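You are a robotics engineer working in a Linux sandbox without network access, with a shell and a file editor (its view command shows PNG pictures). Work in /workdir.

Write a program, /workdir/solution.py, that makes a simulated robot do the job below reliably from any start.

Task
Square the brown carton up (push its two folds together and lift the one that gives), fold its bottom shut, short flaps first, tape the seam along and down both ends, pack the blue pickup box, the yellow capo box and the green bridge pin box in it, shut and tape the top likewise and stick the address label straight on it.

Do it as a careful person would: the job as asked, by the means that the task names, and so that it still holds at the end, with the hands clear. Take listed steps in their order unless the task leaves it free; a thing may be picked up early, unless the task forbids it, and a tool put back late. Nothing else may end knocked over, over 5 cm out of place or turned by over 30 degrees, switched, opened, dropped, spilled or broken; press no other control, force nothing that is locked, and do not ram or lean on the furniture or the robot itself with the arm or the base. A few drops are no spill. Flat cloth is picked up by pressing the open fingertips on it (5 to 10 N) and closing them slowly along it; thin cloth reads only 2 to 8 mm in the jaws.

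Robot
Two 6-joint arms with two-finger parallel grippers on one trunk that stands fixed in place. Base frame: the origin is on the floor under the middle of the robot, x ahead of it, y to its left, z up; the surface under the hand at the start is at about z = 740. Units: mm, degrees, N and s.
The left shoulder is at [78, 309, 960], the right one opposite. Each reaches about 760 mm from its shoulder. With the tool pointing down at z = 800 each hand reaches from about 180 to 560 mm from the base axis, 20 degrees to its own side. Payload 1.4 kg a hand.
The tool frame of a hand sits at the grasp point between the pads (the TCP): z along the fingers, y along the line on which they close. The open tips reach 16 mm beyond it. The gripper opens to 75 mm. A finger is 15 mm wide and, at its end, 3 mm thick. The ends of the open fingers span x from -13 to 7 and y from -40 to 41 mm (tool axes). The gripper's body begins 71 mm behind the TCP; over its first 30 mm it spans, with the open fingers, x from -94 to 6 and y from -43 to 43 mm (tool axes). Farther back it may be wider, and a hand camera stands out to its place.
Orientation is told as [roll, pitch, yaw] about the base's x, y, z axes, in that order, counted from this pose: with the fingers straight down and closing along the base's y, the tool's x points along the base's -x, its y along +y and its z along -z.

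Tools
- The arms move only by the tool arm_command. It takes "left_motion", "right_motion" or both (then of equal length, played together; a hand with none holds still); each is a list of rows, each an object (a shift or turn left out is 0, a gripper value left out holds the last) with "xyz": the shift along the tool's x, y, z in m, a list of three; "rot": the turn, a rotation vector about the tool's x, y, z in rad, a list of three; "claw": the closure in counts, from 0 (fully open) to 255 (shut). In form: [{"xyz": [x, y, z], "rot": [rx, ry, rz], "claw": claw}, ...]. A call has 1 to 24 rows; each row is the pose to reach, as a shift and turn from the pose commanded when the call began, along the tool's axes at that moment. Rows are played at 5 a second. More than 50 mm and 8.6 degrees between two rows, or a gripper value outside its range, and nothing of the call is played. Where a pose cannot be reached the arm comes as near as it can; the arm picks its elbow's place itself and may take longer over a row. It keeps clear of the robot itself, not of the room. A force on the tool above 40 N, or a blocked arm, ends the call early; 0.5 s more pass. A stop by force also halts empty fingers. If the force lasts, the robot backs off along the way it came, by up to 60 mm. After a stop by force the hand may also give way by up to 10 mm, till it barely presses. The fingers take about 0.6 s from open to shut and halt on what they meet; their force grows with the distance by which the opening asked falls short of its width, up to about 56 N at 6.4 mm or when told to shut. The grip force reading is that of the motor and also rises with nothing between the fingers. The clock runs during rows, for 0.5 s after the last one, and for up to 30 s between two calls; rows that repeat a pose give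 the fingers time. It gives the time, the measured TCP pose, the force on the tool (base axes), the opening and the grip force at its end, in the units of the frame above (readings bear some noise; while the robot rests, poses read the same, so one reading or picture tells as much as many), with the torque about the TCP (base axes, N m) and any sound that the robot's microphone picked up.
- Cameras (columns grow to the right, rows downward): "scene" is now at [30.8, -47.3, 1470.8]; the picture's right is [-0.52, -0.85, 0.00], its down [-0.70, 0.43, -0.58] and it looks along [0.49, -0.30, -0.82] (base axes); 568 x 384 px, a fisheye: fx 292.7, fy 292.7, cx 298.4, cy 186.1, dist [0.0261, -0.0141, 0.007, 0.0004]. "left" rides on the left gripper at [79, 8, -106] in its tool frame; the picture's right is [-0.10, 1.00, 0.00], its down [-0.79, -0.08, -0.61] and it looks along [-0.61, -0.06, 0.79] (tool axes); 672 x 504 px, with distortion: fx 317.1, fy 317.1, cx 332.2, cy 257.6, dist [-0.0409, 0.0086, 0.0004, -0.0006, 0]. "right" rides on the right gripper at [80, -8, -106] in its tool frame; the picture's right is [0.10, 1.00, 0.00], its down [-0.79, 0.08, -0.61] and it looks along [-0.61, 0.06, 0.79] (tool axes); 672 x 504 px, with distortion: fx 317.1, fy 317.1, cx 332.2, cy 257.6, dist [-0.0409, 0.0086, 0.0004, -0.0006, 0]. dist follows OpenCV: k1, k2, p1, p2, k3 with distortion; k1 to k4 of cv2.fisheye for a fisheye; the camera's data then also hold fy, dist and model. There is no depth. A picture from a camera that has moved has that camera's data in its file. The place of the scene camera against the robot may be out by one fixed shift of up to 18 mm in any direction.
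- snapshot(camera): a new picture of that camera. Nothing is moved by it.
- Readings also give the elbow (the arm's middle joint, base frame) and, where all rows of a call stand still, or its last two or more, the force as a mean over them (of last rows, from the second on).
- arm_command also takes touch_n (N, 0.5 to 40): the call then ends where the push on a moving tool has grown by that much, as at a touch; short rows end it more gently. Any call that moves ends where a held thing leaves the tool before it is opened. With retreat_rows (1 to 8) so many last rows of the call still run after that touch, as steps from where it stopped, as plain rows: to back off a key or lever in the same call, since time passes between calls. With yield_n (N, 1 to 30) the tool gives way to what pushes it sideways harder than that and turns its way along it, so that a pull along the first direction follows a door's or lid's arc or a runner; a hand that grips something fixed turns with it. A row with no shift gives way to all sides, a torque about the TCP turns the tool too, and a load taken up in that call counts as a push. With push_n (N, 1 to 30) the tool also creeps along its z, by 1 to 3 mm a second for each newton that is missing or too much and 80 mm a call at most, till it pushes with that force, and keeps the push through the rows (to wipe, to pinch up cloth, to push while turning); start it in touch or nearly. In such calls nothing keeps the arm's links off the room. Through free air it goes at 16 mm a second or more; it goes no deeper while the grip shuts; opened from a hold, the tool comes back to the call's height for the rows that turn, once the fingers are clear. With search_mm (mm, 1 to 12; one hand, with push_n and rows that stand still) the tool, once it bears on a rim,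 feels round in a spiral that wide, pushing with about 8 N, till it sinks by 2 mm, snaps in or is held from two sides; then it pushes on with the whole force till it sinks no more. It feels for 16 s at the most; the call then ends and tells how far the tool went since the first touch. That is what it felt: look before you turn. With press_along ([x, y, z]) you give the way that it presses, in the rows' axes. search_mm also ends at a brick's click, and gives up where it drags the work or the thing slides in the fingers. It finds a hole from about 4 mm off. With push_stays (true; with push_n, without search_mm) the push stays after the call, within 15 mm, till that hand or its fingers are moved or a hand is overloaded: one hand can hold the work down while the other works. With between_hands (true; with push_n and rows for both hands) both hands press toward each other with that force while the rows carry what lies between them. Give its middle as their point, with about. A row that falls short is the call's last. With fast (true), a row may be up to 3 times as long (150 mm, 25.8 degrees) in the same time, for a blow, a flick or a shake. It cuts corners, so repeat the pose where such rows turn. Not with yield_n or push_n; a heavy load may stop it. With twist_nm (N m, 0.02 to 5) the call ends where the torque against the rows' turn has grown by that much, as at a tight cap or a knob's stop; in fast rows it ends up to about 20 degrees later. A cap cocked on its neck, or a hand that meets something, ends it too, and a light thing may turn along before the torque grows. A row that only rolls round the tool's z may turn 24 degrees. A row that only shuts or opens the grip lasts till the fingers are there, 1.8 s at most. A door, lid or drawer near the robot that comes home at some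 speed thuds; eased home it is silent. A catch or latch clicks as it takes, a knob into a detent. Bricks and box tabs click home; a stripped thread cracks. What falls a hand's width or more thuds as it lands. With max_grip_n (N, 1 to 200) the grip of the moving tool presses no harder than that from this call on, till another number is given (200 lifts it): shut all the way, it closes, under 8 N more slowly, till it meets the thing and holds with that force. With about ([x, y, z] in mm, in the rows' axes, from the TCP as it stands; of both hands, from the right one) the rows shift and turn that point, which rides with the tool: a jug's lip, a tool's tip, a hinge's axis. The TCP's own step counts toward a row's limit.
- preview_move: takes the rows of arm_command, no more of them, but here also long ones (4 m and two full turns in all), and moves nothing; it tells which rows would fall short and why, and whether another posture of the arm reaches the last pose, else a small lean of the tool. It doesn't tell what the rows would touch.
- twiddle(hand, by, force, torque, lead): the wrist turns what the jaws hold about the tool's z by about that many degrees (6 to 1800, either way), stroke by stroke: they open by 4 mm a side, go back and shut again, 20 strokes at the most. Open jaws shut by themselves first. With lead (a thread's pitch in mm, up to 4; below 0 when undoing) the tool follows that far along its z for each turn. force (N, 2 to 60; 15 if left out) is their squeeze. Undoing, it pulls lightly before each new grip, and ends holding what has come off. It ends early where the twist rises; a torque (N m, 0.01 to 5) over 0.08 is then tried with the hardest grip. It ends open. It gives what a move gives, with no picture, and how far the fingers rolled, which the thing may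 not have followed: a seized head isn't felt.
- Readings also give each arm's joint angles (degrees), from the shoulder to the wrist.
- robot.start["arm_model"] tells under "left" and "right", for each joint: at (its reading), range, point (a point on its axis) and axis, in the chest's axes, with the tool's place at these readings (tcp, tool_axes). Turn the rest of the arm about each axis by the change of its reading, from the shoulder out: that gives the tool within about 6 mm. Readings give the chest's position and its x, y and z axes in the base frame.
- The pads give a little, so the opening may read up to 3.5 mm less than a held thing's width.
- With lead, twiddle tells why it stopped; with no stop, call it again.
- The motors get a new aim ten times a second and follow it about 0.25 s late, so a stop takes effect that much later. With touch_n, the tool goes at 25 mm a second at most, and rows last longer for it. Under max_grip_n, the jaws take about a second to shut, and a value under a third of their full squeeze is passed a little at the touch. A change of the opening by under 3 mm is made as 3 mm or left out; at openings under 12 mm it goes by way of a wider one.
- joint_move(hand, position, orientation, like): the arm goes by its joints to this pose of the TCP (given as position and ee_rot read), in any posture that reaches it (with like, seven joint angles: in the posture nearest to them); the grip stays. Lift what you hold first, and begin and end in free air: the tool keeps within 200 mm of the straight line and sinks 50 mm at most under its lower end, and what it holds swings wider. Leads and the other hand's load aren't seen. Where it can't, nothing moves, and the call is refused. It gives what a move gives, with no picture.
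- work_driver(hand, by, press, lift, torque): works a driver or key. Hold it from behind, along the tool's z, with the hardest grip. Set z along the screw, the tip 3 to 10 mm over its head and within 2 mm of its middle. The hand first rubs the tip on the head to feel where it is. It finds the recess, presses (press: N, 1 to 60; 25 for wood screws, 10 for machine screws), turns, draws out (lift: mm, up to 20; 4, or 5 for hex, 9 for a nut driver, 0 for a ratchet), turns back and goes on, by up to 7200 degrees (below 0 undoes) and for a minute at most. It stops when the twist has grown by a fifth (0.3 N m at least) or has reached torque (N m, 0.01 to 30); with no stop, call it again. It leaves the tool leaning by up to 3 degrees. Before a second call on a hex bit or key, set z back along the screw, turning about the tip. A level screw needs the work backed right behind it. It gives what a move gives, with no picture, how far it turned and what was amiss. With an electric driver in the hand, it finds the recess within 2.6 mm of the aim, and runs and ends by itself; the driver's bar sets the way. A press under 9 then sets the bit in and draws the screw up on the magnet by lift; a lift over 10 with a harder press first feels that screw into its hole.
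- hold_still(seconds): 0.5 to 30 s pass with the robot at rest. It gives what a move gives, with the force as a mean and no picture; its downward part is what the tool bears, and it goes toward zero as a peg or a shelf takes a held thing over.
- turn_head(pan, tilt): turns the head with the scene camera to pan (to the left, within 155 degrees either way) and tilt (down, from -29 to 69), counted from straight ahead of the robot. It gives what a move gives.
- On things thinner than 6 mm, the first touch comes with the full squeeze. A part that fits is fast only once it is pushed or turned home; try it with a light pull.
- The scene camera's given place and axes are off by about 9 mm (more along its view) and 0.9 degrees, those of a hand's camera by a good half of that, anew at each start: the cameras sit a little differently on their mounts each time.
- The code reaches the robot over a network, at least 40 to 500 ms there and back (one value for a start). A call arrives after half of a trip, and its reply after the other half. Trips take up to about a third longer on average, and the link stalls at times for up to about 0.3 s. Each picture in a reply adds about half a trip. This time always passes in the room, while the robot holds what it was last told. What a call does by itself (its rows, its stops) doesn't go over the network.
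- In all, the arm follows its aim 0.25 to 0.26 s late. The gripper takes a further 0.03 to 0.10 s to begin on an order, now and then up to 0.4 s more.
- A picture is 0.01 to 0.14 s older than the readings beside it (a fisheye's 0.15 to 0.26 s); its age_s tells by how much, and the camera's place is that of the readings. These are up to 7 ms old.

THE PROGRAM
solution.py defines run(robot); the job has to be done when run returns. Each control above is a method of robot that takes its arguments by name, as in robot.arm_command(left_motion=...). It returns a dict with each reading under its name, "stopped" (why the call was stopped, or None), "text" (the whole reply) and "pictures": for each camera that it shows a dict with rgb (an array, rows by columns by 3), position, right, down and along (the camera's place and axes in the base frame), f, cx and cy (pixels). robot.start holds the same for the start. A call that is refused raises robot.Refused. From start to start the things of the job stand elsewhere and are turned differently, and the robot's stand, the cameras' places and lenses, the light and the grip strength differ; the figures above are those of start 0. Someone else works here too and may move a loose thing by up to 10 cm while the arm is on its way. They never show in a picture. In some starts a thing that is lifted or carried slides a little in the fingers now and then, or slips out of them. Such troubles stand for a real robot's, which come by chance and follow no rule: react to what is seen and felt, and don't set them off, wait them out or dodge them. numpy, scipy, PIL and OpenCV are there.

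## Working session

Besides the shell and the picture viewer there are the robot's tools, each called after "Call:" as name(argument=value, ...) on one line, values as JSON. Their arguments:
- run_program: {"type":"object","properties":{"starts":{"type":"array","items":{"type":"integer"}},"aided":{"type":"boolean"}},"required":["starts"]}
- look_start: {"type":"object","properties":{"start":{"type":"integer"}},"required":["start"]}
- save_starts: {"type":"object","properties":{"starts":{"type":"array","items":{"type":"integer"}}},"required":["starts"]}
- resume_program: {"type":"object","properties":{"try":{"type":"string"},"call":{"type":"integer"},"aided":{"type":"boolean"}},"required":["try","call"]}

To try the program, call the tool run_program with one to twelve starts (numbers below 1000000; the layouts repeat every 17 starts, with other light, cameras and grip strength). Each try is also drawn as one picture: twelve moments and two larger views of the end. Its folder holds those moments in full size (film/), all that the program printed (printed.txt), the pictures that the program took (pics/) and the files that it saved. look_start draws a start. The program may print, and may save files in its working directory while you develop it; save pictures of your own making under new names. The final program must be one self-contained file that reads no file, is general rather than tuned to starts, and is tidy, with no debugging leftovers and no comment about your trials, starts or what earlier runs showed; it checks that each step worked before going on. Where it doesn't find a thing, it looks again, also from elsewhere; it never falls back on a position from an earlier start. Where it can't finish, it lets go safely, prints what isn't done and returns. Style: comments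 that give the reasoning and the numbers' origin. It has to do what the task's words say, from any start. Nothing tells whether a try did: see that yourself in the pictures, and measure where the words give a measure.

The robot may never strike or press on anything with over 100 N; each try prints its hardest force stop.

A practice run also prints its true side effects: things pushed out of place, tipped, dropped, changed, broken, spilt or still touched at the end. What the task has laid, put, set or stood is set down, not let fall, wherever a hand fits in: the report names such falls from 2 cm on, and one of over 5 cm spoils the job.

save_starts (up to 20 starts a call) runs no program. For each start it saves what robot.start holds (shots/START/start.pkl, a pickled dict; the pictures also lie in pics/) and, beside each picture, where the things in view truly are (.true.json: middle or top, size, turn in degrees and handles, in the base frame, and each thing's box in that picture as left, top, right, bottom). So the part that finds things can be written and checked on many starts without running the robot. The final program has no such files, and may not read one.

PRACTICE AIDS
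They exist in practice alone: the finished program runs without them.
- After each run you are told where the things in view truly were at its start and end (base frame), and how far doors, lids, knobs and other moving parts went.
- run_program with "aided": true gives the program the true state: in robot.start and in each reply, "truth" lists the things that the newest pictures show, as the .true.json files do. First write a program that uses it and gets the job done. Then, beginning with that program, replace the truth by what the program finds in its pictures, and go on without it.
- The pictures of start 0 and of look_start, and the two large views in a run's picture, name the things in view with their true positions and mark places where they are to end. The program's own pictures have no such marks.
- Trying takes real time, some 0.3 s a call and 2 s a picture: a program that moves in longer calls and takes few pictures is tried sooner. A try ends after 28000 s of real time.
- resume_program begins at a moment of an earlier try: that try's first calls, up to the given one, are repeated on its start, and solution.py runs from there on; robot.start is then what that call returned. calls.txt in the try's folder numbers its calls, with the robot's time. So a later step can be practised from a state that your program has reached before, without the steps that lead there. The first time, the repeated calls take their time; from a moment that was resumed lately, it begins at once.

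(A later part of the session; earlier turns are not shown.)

```bash
cd /workdir; wc -l src/*.py; cat src/g_tape.py
```

```text
   374 src/a_core.py
   290 src/b_view.py
   180 src/c_plan.py
   165 src/c_sight.py
    99 src/d_carton.py
    57 src/d_gun.py
   229 src/d_things.py
   254 src/e_bench.py
   417 src/f_carton.py
   365 src/g_tape.py
   288 src/h_pack.py
   156 src/i_run.py
  2874 total


# ------------------------------------------------------------------ taping

# Places on a strip, in mm from the middle of the seam: just short of the carton's edge, just round it, and the end.
TOP = LONG / 2 + CARD - 10
WALL = TOP + 10 + np.pi / 2 * ROLLER + 12
FOOT = WALL - 12 + LEG
LAST_LEAN = 46      # of the gun on its way down; below 41 degrees the blade bears on the wall, and cuts


def shut(carton):
    return carton.bent({(side, carton.upper_end): 90 for side in Carton.SIDES})


def fingertips(carton, s, w, above, force, lean, heading, roll):
    """The left hand's pose with its fingertips on the shut face, s mm along the seam and w mm behind it."""
    way = carton.way
    toward, tip = -rot_z(heading) @ way, carton.middle + s * way + w * np.cross(way, Z) + (FACE + above) * Z
    return touching(tip, -Z, leaning(toward, lean, -toward) @ rot_z(roll)).pushing(-force * Z, tip)


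def shifted_gun(gun, by, degrees):
    """The gun, shifted, and turned about its middle, as it lies flat there."""
    R = rot_z(yaw_of(gun.R) + degrees)
    return Pose((gun.p + by + (gun.R - R) @ GUN_MIDDLE) * [1, 1, 0] + (TABLE + 28) * Z, R)


def propped(gun):
    return gun.R[2, 2] < cosd(5)


def gun_offset(gun, goal):
    return (goal.p - gun.p + (goal.R - gun.R) @ GUN_MIDDLE) * [1, 1, 0], wrap(yaw_of(goal.R) - yaw_of(gun.R))


def gun_apart(gun, goal):
    """How far the gun is from the goal, in mm; a degree counts as two."""
    shift, degrees = gun_offset(gun, goal)
    return max(np.linalg.norm(shift), 2 * abs(degrees))


def tape_shown(views, carton, others):
    """Which share of its right leg, of the seam and of its left leg shows tape; None for a part that is hidden.

    The tape has the hue of the bare card beside it, but twice its saturation; at 70 degrees from
    straight on, 1.25 times, and beyond that its sheen hides it.
    """
    shares = []
    for first, last in ((-WALL - 20, -WALL + 7), (-TOP, TOP + 1), (WALL - 6, WALL + 21)):
        roller, press = np.array([on_seam(carton, s) for s in np.arange(first, last, 5)]).transpose(1, 0, 2)
        spots = (roller + (ROLLER - 1) * press)[:, None] + np.array([-12, 0, 12, -50, 50])[:, None] * np.cross(carton.way, Z)
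        shown, taped = np.zeros((2, len(spots)), bool)
        for view in views:
            seen, saturation = view.sees(spots, carton.blocks() + others), sample(view.colours[1].astype(np.float32), view.pixels(spots))
            if seen[:, 3:].sum() > 3:
                taped |= seen[:, :3].all(1) & (saturation[:, :3].mean(1) > 1.14 * np.median(saturation[:, 3:][seen[:, 3:]]))
                shown |= taped | seen[:, :3].all(1) & (unit(spots.mean((0, 1)) - view.p) @ press[0] > cosd(68))
        shares.append(taped[shown].mean() if shown.sum() > 2 else None)
        DEV.note('      tape', shown.sum(), taped.sum())  #dev
    return shares


class Taper(Folder):
    """The steps with the tape gun."""

    def recheck_gun(self, views):
        gun = find_gun(views, self.carton.blocks(), self.gun)
        if not gun or np.linalg.norm(gun_offset(self.gun, gun)[0]) > 20:
            raise Trouble("the gun is not where it was")
        self.gun = gun
        DEV.watched(self, 'gun')  #dev

    def at_handle(self, gun, up=0.0):
        """The right hand's pose for taking the gun, with the camera toward its head: only so can the wrist stand it up."""
        return wielding(gun_in_tool(SLANT), gun.p + up * Z, gun.R)

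    def gun_room(self, gun):
        return min(self.right.room(self.at_handle(gun, up)) for up in (0, 80))

    def gun_roll(self):
        """A block round the roll, with one face toward the right arm."""
        middle = self.gun.p + self.gun.R @ ROLL
        return Block(middle, axes(Z, middle - self.right.base), [2 * ROLL_RADIUS, 2 * ROLL_RADIUS, 48])

    def gun_spot(self):
        """A place for the gun that is out of the carton's way, and at which the wrist can turn round to take it."""
        upright = self.carton.folded(90).placed(0, 0, 0, UPRIGHT)
        cartons = [self.carton, self.spot_for_long_flaps(upright, ["gun"]), self.spot_for_tape(upright, ["gun"])]
        near, spots = self.things(["gun"]) + [carton.wall(side) for carton in cartons for side in carton.SIDES], []
        if self.carton.square < 20:     # the right hand needs room to lean beside the flat carton's fold
            near.append(Block(self.carton.at(LONG / 2 + WIDE + 30), self.carton.R, [60, TALL, 60]))
        for start, dx, dy in itertools.product({self.gun, self.gun_home}, range(-180, 91, 30), range(-150, 61, 30)):
            turned = (shifted_gun(start, np.array([dx, dy, 0]), degrees) for degrees in range(0, 100, 3))
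            spots += itertools.islice((gun for gun in turned if self.gun_room(gun) > (3 if gun_apart(gun, self.gun) < 1 else 8)), 1)

        def cost(gun):
            return (gun_apart(self.gun, gun) / 300 + max(0, 50 - room_between(gun_blocks(gun), near)) / 30 +
                    max(0, 10 - room_between(gun_blocks(gun), self.neighbours())) / 8 +
                    max(0, self.front + 75 - (gun.p + gun.R @ GUN_MIDDLE)[0]) / 10)
        if not spots:
            raise Unreachable("no way to take the gun")
        DEV.note('dry', 'gun spot', gun_offset(self.gun, min(spots, key=cost)), round(min(map(cost, spots)), 2))  #dev
        return min(spots, key=cost)

    def shift_gun(self, goal):
        """Moves the gun by its handle, as far toward the goal as the arm can follow. It is dragged where the way is free."""
        body, arm = self.body, self.right
        shape, things = self.shape(arm, 50), self.things(["gun"]) + self.carton.blocks()

        def way(end):
            shift, degrees = gun_offset(self.gun, end)
            return [shifted_gun(self.gun, t * shift, t * degrees) for t in np.linspace(0, 1, 7)]

        def grasp(gun, up, along, flip, pitch, roll):
            R = gun.R @ rot_z(flip) @ rpy(roll, pitch, 0)
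            return Pose(gun.p + gun.R @ [along, *HANDLE[1:]] + up * unit(Z - R[:, 2]), R)

        def stations(gun):
            around = Obstacles(things + self.neighbours()[2:] + gun_blocks(gun)[1:])
            return lambda how: [(grasp(gun, up, *how), around) for up in (0, 60)]

        grasps, here, options = [], stations(self.gun), []
        for how in itertools.product((-185, -205, -230, -260), (0, 180), range(-60, 61, 12), (0, 12, -12, 24, -24, 36, -36)):
            found = ease(shape, here(how), -0.5)
            if found > -0.5:
                grasps.append((max(0, 0.5 - found) + (-185 - how[0]) / 250 + abs(how[2]) / 200 + abs(how[3]) / 20, how))
        shift, degrees = gun_offset(self.gun, goal)
        for shifted, turned in itertools.product((1, 0.75, 0.5, 0.25), (1, 0.7, 0.35, 0)):
            end = shifted_gun(self.gun, shifted * shift, turned * degrees)
            rooms, there = [room_between(gun_blocks(gun), things) for gun in way(end)], stations(end)
            blocked = min(rooms) < min(rooms[0] - 3, 0)
            for cost, how in sorted(grasps)[:40] if rooms[-1] > min(rooms[0] - 3, 0) else ():
                carried = (blocked or propped(self.gun)) and how[0] == -185 and abs(how[3]) < 20      # held near its middle, it can be
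                if carried or not blocked:
                    cost += gun_apart(end, goal) / 60 + blocked + 2 * (propped(self.gun) and not carried)
                    options.append((cost, shape, there((*how[:3], 0) if carried else how), (end, carried, *how)))
        try:
            end, carried, *how = best_of(options, "move the gun")
        except Unreachable:
            shift = self.draw_nearer("gun", self.gun_roll, self.recheck_gun)
            self.gun = shifted_gun(self.gun, shift, 0)
            return
        self.approach(lambda: {arm: grasp(self.gun, 60, *how)}, {arm: 50}, self.recheck_gun)
        take = grasp(self.gun, 0, *how)
        body.move({arm: take}, speed=50)
        self.seize(arm, "gun", 16, 38 if how[3] else 27, max_grip_n=14 if how[3] and not carried else 200)      # rolled jaws tip it up
        if carried:
            square = grasp(self.gun, 0, *how[:3], 0)
            self.hold_gun(Pose((self.gun.p - square.p) @ square.R, square.R.T @ self.gun.R))
            body.move({arm: [take, take.shifted(70 * Z)]}, speed=60)
            self.gun = end
            self.put_gun_down()
        else:
            body.move({arm: [grasp(gun, 0, *how).pushing(2 * Z) for gun in way(end)[1:]] + [grasp(end, 0, *how)]}, speed=50, spin=20)
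            body.grip({arm: 50}, max_grip_n=200)
            body.move({arm: grasp(end, 60, *how)}, speed=80)
            self.gun = end

    def hold_gun(self, held):
        self.held, arm = held, self.right
        arm.load, arm.weight, arm.weight_at = gun_balls(held), GUN_WEIGHT, held.p + held.R @ GUN_MIDDLE

    def recheck_hold(self):
        self.hold_gun(find_gun_in_hand(self.body.look("right"), self.right.pose, self.held) or self.held)

    def take_gun(self):
        body, arm = self.body, self.right
        self.approach(lambda: {arm: self.at_handle(self.gun, 70)}, {arm: 60}, self.recheck_gun)
        body.move({arm: self.at_handle(self.gun)}, speed=50)
        body.settle(arm, within=2)
        self.seize(arm, "gun", 16, 27, max_grip_n=200)
        self.hold_gun(gun_in_tool(SLANT))
        DEV.in_hand(self, 'taken')  #dev
        body.move({arm: [self.at_handle(self.gun, up) for up in (0, 80)]}, speed=60)

    def ways_up(self, last):
        """Ways to stand the gun up, the most careful one first.

        It is turned round level before its handle rises, and kept low and over the station: should it
        slip, it then falls on its plate, and on nothing else.
        """
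        arm, held, ways = self.right, self.held, []
        start, end = (Pose(pose.p + pose.R @ held.p, pose.R @ held.R) for pose in (arm.goal, last))
        yaw, heading = yaw_of(start.R), 180 + wrap(atan2d(end.R[1, 2], end.R[0, 2]) - 180)
        yaw, rise = heading - (heading - yaw + 60) % 360 + 60, turn_of(rot_z(-heading) @ end.R)
        for late, *bulge in itertools.product((0.55, 0.35, 0.1), (0, -45, -90, -135), (60, 30, 0, -40), (0, 45, 100)):
            stops, harm = [], 1.5 * (0.55 - late) + bulge[2] / 150
            for t in np.arange(1, 8) / 8:
                level, up = rot_z(yaw + t * (heading - yaw)), max(0, t - late) / (1 - late)
                R = level @ turn(up * rise)
                roller = (1 - t) * (start.p + start.R @ GUN_MIDDLE) + t * (end.p + end.R @ GUN_MIDDLE) - R @ GUN_MIDDLE
                roller = np.r_[roller[:2], (1 - up) * start.p[2] + up * end.p[2]] + np.sqrt(4 * t * (1 - t)) * np.array(bulge)
                stops.append(wielding(held, roller, R))
                harm += (max(0, self.border - STATION - (roller + level @ [-295, 32, 0])[1]) / 300 +
                         max(0, self.front + 60 - (roller + level @ GUN_MIDDLE)[0]) / 100)
            if min(map(arm.room, stops)) > 4:
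                ways.append((harm, stops))
        DEV.note('ways up', len(ways), np.round(sorted(w[0] for w in ways)[:1], 2))  #dev
        return [stops for _, stops in sorted(ways, key=lambda way: way[0])]

    def put_gun_down(self):
        body, arm = self.body, self.right
        self.recheck_hold()
        self.travel({arm: wielding(self.held, self.gun.p + 70 * Z, self.gun.R)}, exact=False)
        self.recheck_hold()
        grasp = wielding(self.held, self.gun.p, self.gun.R)
        body.move({arm: grasp.shifted(40 * Z)}, speed=60)
        body.settle(arm, within=2)
        DEV.in_hand(self, 'back')  #dev
        body.move({arm: [grasp.shifted(8 * Z)]}, speed=50)
        body.move({arm: [grasp, grasp.pushing(-arm.weight * Z, grasp.p + grasp.R @ arm.weight_at)]}, speed=15)
        arm.load, arm.weight, self.held = None, 0.0, None
        body.move({arm: grasp})
        body.grip({arm: 55})
        body.move({arm: grasp.shifted(70 * Z)}, speed=80)

    def taping(self, carton, things):
        """The ease of the hardest part of a strip, and how the left hand steadies the carton for its last leg."""
        held, carton = gun_in_tool(SLANT), shut(carton)
        gun, hand, free = Shape(self.right, 22, gun_balls(held)), Shape(self.left, 0), Obstacles(things)
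        way = [rolling(carton, held, *step) for step in (
            (TOP, LAST_LEAN, 0), (WALL, LAST_LEAN, 6), (FOOT + 5, LAST_LEAN, 5), (FOOT + 5, 33, 5), (FOOT + 5, 44, 0, 8),
            (-FOOT, -5, 0, 50), (-FOOT, -5, 6), (-TOP, 0, 7), (TOP, 35, 7))]
        way = [pose.pushing(GUN_WEIGHT * Z, pose.p + pose.R @ (held.p + held.R @ GUN_MIDDLE)) for pose in way]
        own = ease(gun, [(pose, free) for pose in way], -1)
        if own <= -1:
            return own, None
        behind = Obstacles(things + carton.blocks(), (gun, *way[:3]))
        found, how = easiest([(abs(how[0] - 50) / 300 + how[1] / 200 + how[2] / 100 + abs(how[3] + 30) / 300 + abs(how[4]) / 600, hand,
                               [(fingertips(carton, *how[:2], above, force, *how[2:]), behind) for above, force in ((0, 13), (30, 0))], how)
                              for how in itertools.product((50, 85), (45, 58, 66), (46, 54, 62, 75), (-40, -55, -70), (0, -45, -90))])
        return min(own, found), how

    def spot_for_tape(self, carton, without=()):
        def hardship(there):
            key = (*np.round(there.middle / [1, 1, 30]), round(yaw_of(there.R)))
            if key not in self.eases:
                self.eases[key] = self.taping(there, [self.leaflet])[0]
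            return 1.5 * max(0, 0.8 - self.eases[key])
        return self.spot(carton, *FOR_TAPE, hardship, without)

    def hold_shut(self):
        """Presses both long flaps down with the left hand, a fingertip on each; the jaws close as they sink.

        The leaning hand would slide back along the seam; a seventh of the force, pushed along it, stops that.
        """
        body, arm = self.body, self.left

        def straddle(above, force, lean):
            return fingertips(self.carton, 60, 0, above, force, lean, 0, 0).pushing(-force / 7 * self.carton.way)

        shape, free = self.shape(arm, 40), self.around(shut(self.carton))
        beside = self.around(shut(self.carton), other=(self.shape(self.right), rolling(self.carton, self.held, -10, 0, 7)))
        lean = best_of([(lean / 100, shape, [(straddle(70, 0, lean), free), (straddle(0, 14, lean), beside)], lean)
                        for lean in (34, 38, 42, 46, 52, 60)], "hold the flaps shut", -1.5)
        self.approach(lambda: {arm: straddle(75, 0, lean)}, {arm: OPEN})
        for above, force, width in ((42, 0, OPEN), (25, 5, 62), (13, 8, 44), (3, 12, 28), (0, 14, 18)):
            body.move({arm: straddle(above, force, lean)}, speed=30, widths={arm: width})
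        DEV.watched(self, 'shut', arm)  #dev
        if abs(arm.pose.p[2] - arm.goal.p[2]) > 18:
            raise Trouble("the long flaps don't go down together")
        self.expected, self.carton = self.carton, shut(self.carton)

    def lay_strip(self, brace):
        """Lays one strip: up the right end, along the seam and down the left end.

        The tape sticks under 4 N or more. On an edge that push would throw the soft arm off its way,
        so the roller goes round the edges just clear of them. Tells for each part if the tape was heard to come off the roll.
        """
        body, left, right = self.body, self.left, self.right
        aside, marks = Pose([330, 380, 1080], rpy(0, -30, 10)), [len(body.heard)]

        def gun(*step):
            return rolling(self.carton, self.held, *step)

        def roll(*steps, speed=30):
            """Goes through (s, lean, force, gap) steps; the left hand bears a third of the push against an end."""
            paths = {right: right.line([gun(*step) for step in steps], speed)}
            against = [hold.pushing(-row.force * [1, 1, 0] / 3) for row in paths[right]]
            if hold.force.any() and any(np.linalg.norm(pose.force - left.goal.force) > 0.9 for pose in against):
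                paths[left] = against
            body.play(paths)
            DEV.rolled(self, steps[-1])  #dev

        def beyond(s):
            """How far the roller is from where it should be."""
            return right.pose.p + right.pose.R @ self.held.p - on_seam(self.carton, s)[0]

        def feel(s, lean):
            """Rests the roller on a face, too lightly to stick, and so learns where that face is."""
            self.recheck_hold()
            body.settle(right)
            for _ in range(5):
                roll((s, lean, 0), (s, lean, 2), speed=15)
                press = on_seam(self.carton, s)[1]
                farther = beyond(s) @ press
                self.carton = self.carton.moved(self.carton.middle + farther * press, self.carton.R)
                if abs(farther) < 3:
                    return
            raise Trouble("the roller does not find the carton")

        def round_edge(first, last):
            """Goes from one (s, lean, gap) to the other."""
            roll((*first[:2], 0, 0), *[(s, lean, 0, gap) for s, lean, gap in np.linspace(first, last, 5)])

        def let_go():
            body.move({left: [Pose(left.pose.p, left.goal.R), Pose(left.pose.p + 45 * unit(Z - left.goal.R[:, 2]), left.goal.R)]}, speed=60)

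        self.travel({right: gun(-FOOT, -5, 0, 50)}, exact=False, preferred=self.ways_up(gun(-FOOT, -5, 0, 50)))
        self.recheck_hold()
        DEV.in_hand(self, 'upright')  #dev
        self.hold_shut()
        hold = left.goal
        body.move({right: gun(-FOOT, -5, 0, 10)}, speed=60)
        feel(-FOOT, -5)
        roll((-FOOT, -5, 6), (-WALL, -5, 6))
        round_edge((-WALL, -5, 6), (-TOP, 0, 12))     # at this end the flaps may gape a little
        marks.append(len(body.heard))
        feel(-TOP, 0)
        roll((-TOP, 0, 7), (-10, 0, 7))
        # Half of the strip holds the flaps. The left hand makes room, and comes back behind the gun.
        let_go()
        self.travel({left: aside}, {left: 0}, exact=False)
        hold = left.goal
        self.recheck_hold()
        roll((TOP, 35, 7))
        marks.append(len(body.heard))
        roll((TOP, 35, 2), (TOP, LAST_LEAN, 0, 5))
        feel(TOP, LAST_LEAN)
        self.travel({left: fingertips(self.carton, *brace[:2], 30, 0, *brace[2:])})
        body.move({left: [fingertips(self.carton, *brace[:2], 0, force, *brace[2:]) for force in (0, 14)]}, speed=25)
        hold = left.goal
        round_edge((TOP, LAST_LEAN, 6), (WALL + 3, LAST_LEAN, 6))
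        for _ in range(3):
            if beyond(WALL + 3)[2] > 4.5:       # it rests on the edge: the carton has crept along with it
                self.carton = self.carton.moved(self.carton.middle + 6 * self.carton.way, self.carton.R)
                roll((WALL - 6, LAST_LEAN, 0, 6), (WALL + 3, LAST_LEAN, 0, 6))
        feel(WALL + 3, LAST_LEAN)
        roll((WALL + 3, LAST_LEAN, 5), (FOOT + 5, LAST_LEAN, 5))
        roll((FOOT + 5, 33, 5))
        roll((FOOT + 5, 44, 0), (FOOT + 5, 44, 0, 8))
        let_go()
        self.travel({left: aside}, exact=False)
        body.move({right: gun(FOOT, 30, 0, 35).shifted(90 * Z)}, speed=80)
        self.expected = None
        return ["rip" in body.heard[first:last] for first, last in zip(marks, [*marks[1:], None])]

    def tape(self):
        found, brace = self.taping(self.carton, self.things(["gun"]))
        DEV.note('choose brace', round(found, 2), brace)  #dev
        if found < -1:
            raise Unreachable("no way to tape the carton")
        self.take_gun()
        heard = self.lay_strip(brace)
        self.put_gun_down()
        views, carton = self.watch(), self.carton
        end = carton.middle - LONG / 2 * carton.way
        views += self.look_from(self.right, [end - far * carton.way + [back, 0, up] for far, back, up in
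                                             ((230, -40, 150), (200, -100, 160), (180, -160, 170), (160, -200, 200))], end)
        shares = [sound if share is None else share for share, sound in zip(tape_shown(views, shut(carton), self.things()), heard)]
        DEV.note('tape', np.round(shares, 2).tolist(), heard, collections.Counter(self.body.heard))  #dev
        if min(shares) > 0.7 and min(carton.flaps[side, carton.upper_end] for side in ("front", "back")) > 58:     # a loose one is at 45
            self.taped.add(carton.upper_end)
            self.carton = shut(carton)
```

```bash
cd /workdir; cat src/e_bench.py src/i_run.py
```

```text
# ------------------------------------------------------- the robot at its bench

STATION = 816.0     # from the station's left border to its right one
# Rounds of looks for things that have gone missing: the hand, its camera's place, and the point to look at.
SEARCH = ((("left", (330, 160, 1130), (500, 20, 760)), ("right", (350, -480, 1120), (480, -440, 760))),
          (("right", (330, -560, 1120), (400, -640, 760)), ("left", (270, 60, 1120), (330, 0, 760))),
          (("right", (430, -520, 1100), (600, -520, 760)), ("left", (420, 120, 1100), (600, 60, 760))))


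def stowed(arm):
    """A pose beside the trunk, from which the arm hides nothing of the table."""
    return Pose([90, -560 * arm.side, 950], rpy(0, 0, -120 if arm.side > 0 else 85))


def lookout(arm):
    """A pose from which a hand's camera sees the carton from its side, and the head's camera sees past the arm."""
    sight = ((200, -460, 1070), (430, -260, 930), -20) if arm.side > 0 else ((200, 220, 1120), (430, -160, 880), -60)
    return aimed(*sight, arm)


def leaning(toward, by, camera):
    """Tool axes with the fingers leaning from straight down, and the camera on the given side."""
    return axes(sind(by) * unit(toward) - cosd(by) * Z, np.asarray(camera, float))


def touching(spot, inward, R):
    """The pose at which the foremost edge of the shut fingertips meets a face at this spot."""
    return tip_at(spot - (abs(inward @ R[:, :2]) @ [7.5, 3]) * inward, R)


def poking(spot, way, R, width=0):
    """The pose at which the fingertips' foremost corner, going this way, is at the spot."""
    return tip_at(spot - R[:, :2] @ (np.sign(way @ R[:, :2]) * [7.5, 3 + width / 2]), R)


class Bench:
    """What is known of the things on the table, the looks that keep it true, and moves that keep clear of them."""

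    def __init__(self, robot):
        self.body = Body(robot)
        self.left, self.right = self.body.arms
        self.carton = self.expected = None      # as last seen, and as the step under way is to leave it
        self.taped = set()                      # its ends that are
        self.boxes, self.packed = {}, {}        # the boxes on the table; those in the carton, in its axes
        self.gun = self.gun_home = self.held = None     # held: the gun's pose in the right hand, while it is there
        self.label = self.stuck = None          # the label on its feeder, and on the carton
        self.smoothed = False
        self.feeder = self.leaflet = None
        self.eases = {}                         # how well the carton can be taped at the places tried so far
        self.front = self.border = None         # x of the table's edge, y of the station's left border

    def other(self, arm):
        return self.left if arm is self.right else self.right

    def shape(self, arm, width=None):
        return Shape(arm, arm.width if width is None else width, arm.load)

    def things(self, without=()):
        """Blocks for all that stands in the station, other than the carton and what is in it."""
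        named = {**self.boxes, "feeder": self.feeder, "leaflet": self.leaflet, "label": self.label and round_label(self.label)}
        blocks = [block for name, block in named.items() if block and name not in without]
        return blocks + (gun_blocks(self.gun) if self.gun and not self.held and "gun" not in without else [])

    def neighbours(self):
        """Blocks for the stations on both sides: low things from just beyond the borders, and leaflets like ours."""
        sides = ((self.border, 1), (self.border - STATION, -1))
        return ([Block([self.front + 300, y + 230 * out, TABLE + 25], np.eye(3), [600, 400, 50]) for y, out in sides] +
                [Block([self.leaflet.p[0], y + 280 * out, self.leaflet.p[2]], rot_z(-90) @ rot_x(-27), [500, 60, 297]) for y, out in sides])

    def around(self, carton=None, without=(), other=None):
        """The obstacles: the things, the carton (as it is, or as given) and maybe another arm."""
        return Obstacles(self.things(without) + self.neighbours() + (carton or self.carton).blocks(without), other)

    # ---------------------------------------------------------------- moving

    def travel(self, goals, widths=None, exact=True, preferred=()):
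        """Takes arms by free ways to their goals, one after the other."""
        for arm, goal in goals.items():
            other = self.other(arm)
            shape = self.shape(arm, max((widths or {}).get(arm, 0), arm.width))
            for refuge, idle in ((lookout, other in list(goals)[1:]), (stowed, max(other.goal.apart(lookout(other))) < 3)):
                if idle and Obstacles([], (self.shape(other), other.goal)).spare(shape, goal) < (-3 if refuge is lookout else 25):
                    self.travel({other: refuge(other)}, exact=False)
            if max(arm.goal.apart(goal)) > 3 or widths:
                arm.trim = np.zeros(6)
                rows = route(shape, self.around(other=(self.shape(other), other.goal)), arm.goal, goal, preferred)
                self.body.play({arm: rows + rows[-1:]}, widths)
        if exact:
            self.body.settle(*goals)

    def approach(self, poses, widths, recheck=None):
        """Brings hands just short of a thing, looks whether it is still there, and corrects them by what is seen.

        poses is a function that gives each hand's pose from what is known at the time.
        """
        self.travel(poses(), widths, exact=False)
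        (recheck or self.recheck_carton)(self.glance(*poses()))
        self.body.move(poses(), speed=60)
        self.body.settle(*poses())

    def seize(self, arm, what, least, most, **options):
        """Shuts the jaws, and makes sure by their opening that the thing is between them."""
        self.body.grip({arm: 0}, **options)
        if arm.width > most:
            self.body.grip({arm: 0})
        DEV.note('seize', what, arm.width, self.body.reply[arm.name + '_grip_force'])  #dev
        if not least <= arm.width <= most:
            raise Trouble(f"the {arm.name} hand has no proper hold of the {what}")

    def draw_nearer(self, name, block, recheck):
        """Reaches over a thing that is too far off to be taken, hooks the fingertips behind it, and draws it in.

        block is a function that gives its block as last seen. Returns the shift.
        """
        body, box, around, options = self.body, block(), self.around(without=[name]), []
        others = self.things([name]) + self.carton.blocks()

        def hook(by, depth, out, aside, lean, spin):
            """The pose at which the fingers, 8 mm thick, bear on the upper edge of a face, and reach so far past it."""
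            box, R = block(), leaning(rot_z(aside) @ out, lean, -out) @ rot_z(spin)
            return tip_at(box.p + (abs(out @ box.R) @ box.half + 8 / cosd(lean) - by) * out + box.half[2] * Z + depth * R[:, 2], R)

        for face, by in itertools.product((0, 90, 180, 270), (100, 70, 40)):
            out = box.R @ rot_z(face) @ X
            if out[0] > 0.55 and min(room_between([Block(box.p - t * by * out, box.R, 2 * box.half)], others) for t in (0.5, 1)) > 6:
                for arm, gap, *how in itertools.product(body.arms, (10, 5), [out], (0, 20, -20), (20, 27, 34, 41, 48), (0, 90, -90)):
                    width = 0 if how[3] else box.half[0 if face % 180 else 1]       # two fingertips side by side keep it straight
                    options.append((1 - by * out[0] / 80 - gap / 25 + abs(how[1]) / 60 + how[2] / 100 + abs(how[3]) / 300, self.shape(arm, width),
                                    [(hook(*step, *how), around) for step in ((-gap, 16), (-gap, -25), (by, 16))], (arm, width, gap, by, *how)))
        arm, width, gap, by, *how = best_of(options, "reach behind the " + name, -0.7)
        self.approach(lambda: {arm: hook(-gap, -25, *how)}, {arm: width}, recheck)
        body.move({arm: hook(-gap, 16, *how)}, speed=30)
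        body.move({arm: [hook(*step, *how) for step in ((by, 16), (by - 10, 10), (by - 10, -25))]}, speed=40)
        return -by * how[0]

    # ---------------------------------------------------------------- looking

    def glance(self, *arms):
        return [self.body.look(name) for name in ("scene", *(arm.name for arm in arms))]

    def look_from(self, arm, eyes, target):
        """A list with a picture of the target from the first of the eyes that the hand's camera gets to, or an empty one."""
        other = self.other(arm)
        shape, around = self.shape(arm), self.around(other=(self.shape(other), other.goal))
        for eye, roll in itertools.product(eyes, (0, 30, -30, 60, -60)):
            pose = aimed(eye, target, roll, arm)
            if arm.room(pose) > 6 and around.spare(shape, pose) > 20:
                self.travel({arm: pose}, exact=False)
                return [self.body.look(arm.name)]
        return []

    def survey(self):
        """Calibrates the arms and cameras, and finds everything."""
        body = self.body
        body.take(body.robot.turn_head(pan=-15, tilt=55))
        body.play({arm: arm.swing(arm.goal, stowed(arm)) for arm in body.arms})
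        views = [body.look("scene")]
        for arm in body.arms:
            for sight in SURVEY[arm.name]:
                pose = aimed(*sight, arm)
                body.play({arm: arm.swing(arm.goal, pose) + [pose]})
                views.append(body.look(arm.name))
            body.play({arm: arm.swing(arm.goal, stowed(arm))})
        spots = calibrate(body, views)
        self.carton = Carton([400, -150, TABLE + CARD], rot_z(-90), 2)
        self.update(views, guess=True)
        # The pictures alone leave the height of it all open by some millimetres; the table settles it.
        heights = [box.p[2] - box.half[2] for box in self.boxes.values()] + [self.carton.lowest - 1]
        error = (np.median(heights) - TABLE) * Z
        body.head = (body.head[0] - error @ views[0].given.R, body.head[1])
        for arm in body.arms:
            arm.shift = arm.shift - error
            arm.goal = arm.pose
        for view in views:
            view.p = view.p - error
        self.update(views)
        self.leaflet = find_leaflet(spots - error, views)
        self.front, self.border = find_station(views, self.things())
        DEV.surveyed(self, error)  #dev

    def update(self, views, guess=False):
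        """Finds all things anew. Returns the names of those that don't show, which are taken to be where they were."""
        carton = find_carton(views, [like for like in (self.carton, self.expected) if like], self.taped, self.things(), guess)
        self.carton, self.expected = carton or self.carton, None if carton else self.expected
        walls, found = self.carton.blocks(), {"carton": carton}
        for name in BOXES:
            if name not in self.packed:
                found[name] = find_box(views, name, walls + self.things([name]), self.boxes.get(name))
                self.boxes.update({name: found[name]} if found[name] else {})
        found["gun"] = find_gun(views, walls + self.things(["gun"]), self.gun)
        self.gun = found["gun"] or self.gun
        self.gun_home = self.gun_home or self.gun
        if 1 in self.taped:
            self.stuck = find_stuck_label(views, self.carton, self.things()) or self.stuck
        if not self.stuck:
            found["label"] = find_label(views, walls + self.things(["feeder", "label"]), self.label)
            self.label = found["label"] or self.label
            self.feeder = self.label and feeder_under(self.label)
        return [name for name, thing in found.items() if not thing]

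    def watch(self, thoroughly=False):
        """Steps back and looks at the station from three sides; if that won't do, from more."""
        self.travel({arm: lookout(arm) for arm in self.body.arms}, exact=False)
        self.body.pin_down()
        views = self.glance(*self.body.arms)
        if thoroughly or "carton" in self.update(views) or not (self.gun and self.label and len({*self.boxes, *self.packed}) == len(BOXES)):
            for looks in SEARCH:
                for name, eye, target in looks:
                    arm = getattr(self, name)
                    views += self.look_from(arm, [np.add(eye, [back, 0, 0]) for back in (0, -50, -100)], target)
                    self.travel({arm: lookout(arm)}, exact=False)
                missing = self.update(views)
                if not missing:
                    break
            if "carton" in missing or not self.gun:
                raise Trouble(f"the {' and the '.join(missing)} can't be seen")
        DEV.watched(self, 'watch')  #dev
        return views

    def recheck_carton(self, views, strict=True):
        """Corrects the carton's place by pictures from close by."""
        hand = self.right.pose
        carried = gun_blocks(Pose(hand.p + hand.R @ self.held.p, hand.R @ self.held.R)) if self.held else []
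        carton, share = fit_carton(views, self.carton, self.taped, self.things() + carried, 6)
        shift = np.linalg.norm(carton.middle - self.carton.middle)
        DEV.note('recheck', round(share, 2), carton.middle - self.carton.middle)  #dev
        if share > SURE - 0.1 and shift < 22:
            self.carton = carton
        elif strict:
            raise Trouble("the carton is not where it was")
        DEV.watched(self, 'close')  #dev

    def spot(self, carton, ys, yaws, hardship=lambda carton: 0, without=()):
        """A free place for the standing carton, near to where the arms work best.

        ys and yaws give that place at 350, 410 and 470 mm from the robot.
        """
        things, places = self.things(["leaflet", *without]), []
        for x, shift, twist in itertools.product(range(345, 500, 12), range(-45, 61, 15), (0, -4, 4, -8, 8)):
            y, yaw = (np.interp(x, (350, 410, 470), values) for values in (ys, yaws))
            places.append((abs(x - 415) / 150 + max(0, 362 - x) / 20 + abs(shift) / 70 + abs(twist) / 20, x, y + shift, yaw + twist))
        best = (np.inf, None)
        for cost, *place in sorted(places):
            if cost < best[0]:
                there = carton.placed(*place)
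                cost += max(0, self.front - 5 - min(there.wall(side).skin()[:, 0].min() for side in there.SIDES)) / 12
            if cost < best[0]:
                cost += max(0, 14 - room_between(there.blocks(), [self.leaflet])) / 5 + max(0, 40 - room_between(there.blocks(), things)) / 35
            if cost < best[0]:
                best = min(best, (cost + hardship(there), there), key=lambda found: found[0])
        DEV.note('dry spot', round(best[0], 2), brief(best[1], False))  #dev
        return best[1]


# --------------------------------------------------------------------- the job

MOST_TRIES = 7      # of one step


class Job(Packer):
    """Chooses each step by what it sees, so that one that failed comes up again."""

    def __init__(self, robot):
        super().__init__(robot)
        self.tries = collections.Counter()

    def by_try(self, name, *values):
        """The value for this try of a step; the last one holds for all later tries."""
        return values[min(self.tries[name], len(values) - 1)]

    def parking(self, which):
        name, goal = f"move the gun for the {which}", self.gun_spot()
        due = gun_apart(self.gun, goal) > self.by_try(name, 20, 35, 50, 70, 100, np.inf) or self.gun_room(self.gun) < 2 or propped(self.gun)
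        yield name, due, lambda: self.shift_gun(goal)

    def clearing(self):
        """The steps that take boxes out of the way: the left hand needs 6 cm beside the carton."""
        there = self.spot(self.carton.folded(90).placed(0, 0, 0, BOTTOM_UP), *FOR_SHORT_FLAPS, without=BOXES)
        zone = [Block(there.middle * [1, 1, 0] + TABLE * Z, rot_z(yaw_of(there.R)), [LONG + 120, WIDE + 30, 200])]
        for name, box in self.boxes.items():
            yield f"move the {name}", self.tries[f"move the {name}"] < 2 and room_between([box], zone) < 0, lambda: self.relay(name, zone)

    def closing(self, end):
        """The steps that shut and tape an end: the name of each, whether it is due, and how to do it."""
        carton, which = self.carton, "top" if end > 0 else "bottom"
        angles = {side: carton.flaps[side, end] for side in carton.SIDES}

        def placing(work, goal, due=False):
            name = f"place the carton for {work}"
            return name, self.tries[name] < 2 and (due or off_place(carton, goal) > 35), lambda: self.slide(goal)

        yield from self.parking(which)
        if max(angles["front"], angles["back"]) < 30:
            for arm in (self.right, self.left):
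                yield f"fold the {arm.name} {which} flap", angles[arm.name] < 66, lambda: self.fold_short(arm)
            for side in ("left", "right"):      # below 80 degrees, a short flap jams the long ones
                name = f"crease the {side} {which} flap"
                yield name, angles[side] < self.by_try(name, 180, 82, 76), lambda: self.crease(side)
        for side in (carton.far_side, carton.near_side):
            name = f"fold the {side} {which} flap"
            if angles[side] < self.by_try(name, 41, 35, 30):
                yield placing(f"its long {which} flaps", self.spot_for_long_flaps(carton))
                yield name, True, lambda: self.fold_long(side, self.spot_for_tape(carton) if side == carton.near_side else carton)
        goal = self.spot_for_tape(carton)
        here, there = (self.taping(place, self.things(["gun"]))[0] for place in (carton, goal))
        yield placing(f"taping its {which}", goal, here < min(0.2, there - 0.2))
        yield f"tape the {which}", True, self.tape

    def steps(self):
        """All steps that are left, in their order."""
        carton = self.carton
        if not self.taped:
            if carton.roll == LYING:
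                yield from self.parking("bottom")
                yield from self.clearing()
                name = "square the carton up"
                yield name, carton.square < self.by_try(name, 74, 74, 55), lambda: self.square_up(self.by_try(name, 0, 0, 1.3, -1.3, 0, 2.5, -2.5))
                yield "stand the carton up", True, lambda: self.stand_up(self.tries["stand the carton up"] < 3)
            yield "turn the bottom up", carton.roll != BOTTOM_UP, lambda: self.tip_over(BOTTOM_UP)
            yield from self.closing(-1)
        if 1 not in self.taped:
            yield f"turn the carton from {carton.roll} degrees", carton.roll != UPRIGHT, lambda: self.tip_over(UPRIGHT)
            for name in BOXES:
                yield "pack the " + name, name not in self.packed, lambda: self.pack(name, self.tries["pack the " + name] < 4)
                if len(self.packed) == 1 and self.tries["make room"] < 3:
                    yield "make room", self.behind_seam(self.contents()[name])[1] > -19, lambda: self.shove(name)
            yield from self.closing(1)
        yield "stick the label on", not self.stuck, self.stick_label
        yield "smooth the label", not self.smoothed, self.smooth_label
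        if gun_apart(self.gun, self.gun_home) > 25:
            goal = self.spot(carton, *FOR_SHORT_FLAPS)
            name = "make room for the gun"
            yield name, self.tries[name] < 2 and room_between(carton.blocks(), gun_blocks(self.gun_home)) < 35, lambda: self.slide(goal)
            yield "put the gun back", True, lambda: self.shift_gun(self.gun_home)

    def back_off(self, arm):
        """Moves a hand that is close to something by 5 cm, to where it has most room."""
        other = self.other(arm)
        shape, around = self.shape(arm), self.around(other=(self.shape(other), other.goal))
        ways = [arm.goal.shifted(50 * unit(up * Z - back * arm.goal.R[:, 2] + out * X))
                for up, back, out in ((0.3, 1, 0), (1, 1, 0), (1, 0, 0), (1, 0, 0.6))]
        ways = [way for way in ways if arm.room(way) > 0]
        if ways and around.spare(shape, arm.goal) < 15:
            self.body.move({arm: max(ways, key=lambda way: around.spare(shape, way))}, speed=50)

    def let_go(self):
        """After a step was broken off: slackens the arms, backs them off, and sets down what they carry."""
        body = self.body
        for arm in body.arms:
            if arm.load is not None and arm.width < 12:     # it has slipped out
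                arm.load, arm.weight, self.held = None, 0.0, None if arm is self.right else self.held
        empty = [arm for arm in body.arms if arm.load is None]
        for arms, step in ((body.arms, lambda arm: body.move({arm: arm.pose})),
                           (empty, lambda arm: body.grip({arm: max(arm.width + 12, 20)}, max_grip_n=200)),
                           (body.arms, self.back_off),
                           (empty, lambda arm: self.travel({arm: lookout(arm)}, exact=False))):
            for arm in arms:
                with contextlib.suppress(Trouble, body.robot.Refused):      # the next move may still come off
                    step(arm)
        for arm in body.arms:
            if self.held and arm is self.right:
                self.put_gun_down()
            elif arm.load is not None:
                take = self.carried[2]
                self.travel({arm: over(take)})
                self.put(arm, take, over(take).p - take.p)

    def work(self):
        """Does the job. Returns the step that it gave up on, if any."""
        shaken = False
        while True:
            try:
                if shaken:
                    self.let_go()
                self.watch(thoroughly=shaken)
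                name, step = next(((name, step) for name, due, step in self.steps() if due), (None, None))
                if not name or self.tries[name] >= MOST_TRIES:
                    return name
                self.tries[name] += 1
                DEV.step(self, name)  #dev
                shaken = False
                step()
                if self.expected:
                    self.carton, self.expected = self.expected, self.carton
            except (Trouble, self.body.robot.Refused) as trouble:
                print(f"{trouble}; letting go and looking again")
                DEV.note(DEV.n, 'TROUBLE', trouble)  #dev
                shaken += 1
                if shaken > 4:
                    return "get its hands free"

    def undone(self):
        return [stage for stage, done in (("square the carton up, fold its bottom shut and tape it", -1 in self.taped),
                                          *(("pack the " + name, name in self.packed) for name in BOXES),
                                          ("shut and tape the top", 1 in self.taped), ("stick the label on", self.smoothed)) if not done]


def run(robot):
    job = Job(robot)
    try:
        job.survey()
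        failed = job.work()
    except (Trouble, robot.Refused) as trouble:
        failed = f"look the station over ({trouble})"
    if failed:
        print(f"The robot could not {failed}. Not done: {'; '.join(job.undone() or [failed])}.")
    else:
        print("The carton is packed, taped and labelled.")
```

```bash
cd /workdir; cat dev/l.sh; for s in 0 13; do echo "#### $s"; tail -n 40 runs/103_start$s/log.txt | cut -c1-200; done; cat src/d_gun.py
```

```text
#!/bin/bash
# l.sh run [width] : compact log
cut -c1-${2:-190} /workdir/runs/$1/log.txt | sed 's/; the commanded pose.*//; s/\[ */[/g; s/  */ /g' | grep -v '^dry spot\|^dry gun spot\|^route [a-z]* 0.0\|^box\|^gun \[\|^label \[[-0-9]*\.\|^carton\|^calib\|^leaflet\|^recheck 0.[7-9]\|^recheck 1\|^pinned\|^seize flap 2\|^choose .* \(1.0\|0.[3-9]\)'
#### 0
box blue pickup box [100.  52.  36.] [302.4  90.8  32.5  -0.3] 0.86
box yellow capo box [95. 48. 28.] [438.9 107.5 107.6  -1.3] 0.86
box green bridge pin box [70. 42. 26.] [473.   -5.9  21.4  -1. ] 0.92
gun [ 468.5 -347.8  -97.5    2.5   -0.     0. ] 0.93
label [571.7  92.3 -75.3  -0.3] 0.98
   311 watch [321 -220 749] y-111 r0 sq4 BB-4 BT9 | err [1 -2 3] [0 0 1] sq2 TRUE BT0
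carton 0.8 [ 320.7 -217.6  749.4] 0
carton 0.79 [ 320.7 -217.6  749.4] 0
carton 0.79 [ 320.6 -218.5  749.6] 0
carton 0.79 [ 320.7 -217.6  749.4] 0
box blue pickup box [100.  52.  36.] [302.1  91.3  32.6   0.9] 0.85
box yellow capo box [95. 48. 28.] [438.4 108.4 107.6  -0.5] 0.85
box green bridge pin box [70. 42. 26.] [472.9  -5.1  21.5  -0.7] 0.9
gun [ 468.8 -346.1  -97.3    1.6   -0.     0. ] 0.94
label [571.4  93.  -75.1  -0.7] 0.97
   314 watch [321 -218 749] y-111 r0 sq4 BB-4 BT9 | err [0 1 3] [0 0 1] sq2 TRUE BT0
GUN [465 -309 769] yaw -98.0 tilt 0 age 0 | mine [464 -306 771] -97
dry spot 0.01 [417 -236 865] y-88 r90 sq90 
dry spot 0.01 [417 -224 865] y-59 r90 sq90 
dry gun spot (array([ -69.6, -220.7,   -0. ]), np.float64(119.11454366400187)) 0.79
choose move the gun 0.95 [np.False_, -185, 180, 12, 0] 
route right 0.0 11 [13 13] 
gun [ 468.9 -346.8  -98.2    4.3    0.     0. ] 0.87
   317 gun  gun err [0 3 4]
seize gun 22.0 56.0
dry unreachable [(13, 40, array([ 380.4, -368. ,  763. ]), array([  -1.,   25.,  136.,   12.,   99., -124.])), (16, 40, array([ 369.4, -391.7,  763. ]), array([  -8.,   22.,  141.,    7.,   96., -140.
320 TROUBLE the right arm cannot reach
route right 0.0 11 [11. 13.] 
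route left 0.0 17 [13 13] 
route left 0.0 17 [13 13] 
route right 0.0 8 [13 13] 
route right 0.0 8 [13 13] 
carton 0.84 [ 319.8 -218.7  749.2] 0
box blue pickup box [100.  52.  36.] [302.5  91.1  32.5  -0.8] 0.83
box yellow capo box [95. 48. 28.] [439.2 108.  107.5  -1.8] 0.86
box green bridge pin box [70. 42. 26.] [473.2  -5.4  21.3  -1. ] 0.91
gun [ 467.4 -348.5  -96.7    2.4   -0.     0. ] 0.95
label [571.9  92.8 -75.2  -0.5] 0.98
   335 watch [320 -219 749] y-112 r0 sq4 BB-4 BT9 | err [1 -2 3] [0 0 1] sq2 TRUE BT0
END
#### 13
carton 0.91 [ 402.9 -229.6  748. ] 0
box blue pickup box [100.  52.  36.] [355.1 117.4  35.8  -0.4] 0.92
box yellow capo box [95. 48. 28.] [579.5  -3.6  93.2   0.2] 0.84
box green bridge pin box [70. 42. 26.] [496.3  21.3  40.4   1. ] 0.92
gun [ 487.5 -507.3   74.8    4.9    0.    -0.1] 0.58
gun [ 488.2 -510.9   68.4    0.2    7.5   -8.3] 0.95
label [686.6  98.5 -56.7   1.1] 0.98
   179 watch [403 -230 748] y-91 r0 sq3  | err [0 0 2] [0 0 0] sq1 
carton 0.94 [ 405.6 -228.9  747.6] 0
box blue pickup box [100.  52.  36.] [355.5 117.1  36.    0.4] 0.89
box yellow capo box [95. 48. 28.] [580.4  -4.1  93.    0.1] 0.86
box green bridge pin box [70. 42. 26.] [497.5  20.6  40.9   0.5] 0.87
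gun [ 488.4 -505.3   84.9    0.8    0.    -0. ] 0.52
gun [ 488.8 -507.9   69.9    0.7    6.9   -8.1] 0.95
label [688.8  97.9 -56.7   0.4] 0.95
   182 watch [406 -229 748] y-91 r0 sq3  | err [3 0 1] [0 0 0] sq1 
GUN [485 -549 780] yaw 69.0 tilt 11 age 0 | mine [485 -547 785] 70
dry spot 0.18 [417 -236 865] y-88 r90 sq90 
dry spot 0.01 [417 -224 865] y-59 r90 sq90 
dry gun spot (array([62.1, 25.4, -0. ]), np.float64(-34.343779317393626)) 0.86
choose move the gun 0.95 [True, -185, 180, 12, 0] 
route right 0.0 25 [13 13] 
gun [ 488.  -511.4   70.2    8.4    0.1   -0. ] 0.66
   186 gun  gun err [0 -3 -2]
dry unreachable [(1, 2, array([ 484.5, -604.4,  831.4]), array([-44.,  76.,  14.,  86.,  79.,  65.]))]
186 TROUBLE the right arm cannot reach
route right 0.0 25 [13 13] 
route left 0.0 13 [13 13] 
route left 0.0 13 [13 13] 
route right 0.0 8 [13 13] 
route right 0.0 8 [13 13] 
carton 0.96 [ 403.8 -229.   748.4] 0
box blue pickup box [100.  52.  36.] [355.  117.8  35.7  -0.3] 0.9
box yellow capo box [95. 48. 28.] [579.8  -3.5  93.3  -0. ] 0.85
box green bridge pin box [70. 42. 26.] [496.6  21.5  40.3   0.7] 0.9
gun [ 487.6 -507.3   74.7    5.4    0.    -0.1] 0.56
gun [ 488.5 -510.6   68.7    0.1    7.1   -8.1] 0.96
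label [686.9  98.6 -56.7   1.1] 0.98
   201 watch [404 -229 748] y-91 r0 sq3  | err [1 0 2] [0 0 0] sq1 
END


# ---------------------------------------------------------------- the tape gun
# Its axes: the origin in the middle of the roller, x from the handle toward the head, y toward the
# blade, z along the roller to the open side, which is up where it lies.

ROLLER = 12.0
ROLL, ROLL_RADIUS = np.array([-102.5, 60.3, 0]), 52.5
HANDLE = np.array([-182.0, 32, -5])
SLANT = 10.0
GUN_WEIGHT, GUN_MIDDLE = 4.2, np.array([-120.0, 45, 0])
GUN_BALLS = np.array([[*ROLL[:2] + 28 * np.array([cosd(a), sind(a)]), 0, 28] for a in range(0, 360, 45)] +
                     [[-x, 32, 0, 15] for x in (160, 190, 250, 285)] + [[-45, 22, z, 14] for z in (-16, 14)] +
                     [[0, 0, z, 9] for z in (-18, 16)])


def gun_in_tool(slant):
    """The gun's pose in the frame of the tool that holds it, the camera toward its head."""
    R = (rot_z(180) @ rpy(0, slant, 0)).T
    return Pose(-R @ HANDLE, R)


def wielding(held, roller, R):
    """The tool's pose for a pose of the gun."""
    tool = R @ held.R.T
    return Pose(roller - tool @ held.p, tool)


def gun_axes(way, lean):
    """The gun upright on its way, the blade behind, the handle leaning ahead."""
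    x, y = -sind(lean) * way - cosd(lean) * Z, -cosd(lean) * way + sind(lean) * Z
    return np.column_stack([x, y, np.cross(x, y)])


def on_seam(carton, s):
    """The roller's middle, and the way that it presses, s mm along the tape from the middle of the seam."""
    way = carton.way
    flat, arc = LONG / 2 + CARD, np.pi / 2 * ROLLER
    bend = np.sign(s) * np.clip(90 * (abs(s) - flat) / arc, 0, 90)
    out = cosd(bend) * Z + sind(bend) * way
    return carton.middle + np.clip(s, -flat, flat) * way + (FACE - max(0, abs(s) - flat - arc)) * Z + ROLLER * out, -out


def rolling(carton, held, s, lean, force, gap=0.0):
    """The right hand's pose with the roller s mm along the tape."""
    roller, press = on_seam(carton, s)
    return wielding(held, roller - gap * press, gun_axes(carton.way, lean)).pushing(force * press, roller)


def gun_balls(held):
    return np.column_stack([held.p + GUN_BALLS[:, :3] @ held.R.T, GUN_BALLS[:, 3]])


def gun_blocks(gun):
    """Blocks round the handle, the roll and the head of the lying gun."""
    return [Block(gun.p + gun.R @ [x, y, 1], gun.R @ rot_z(angle), size) for x, y, angle, size in (
        (-231, 32, 0, [126, 30, 40]), (-111, 65, 0, [88, 88, 58]), (-41, 15, -25, [115, 40, 58]))]
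```

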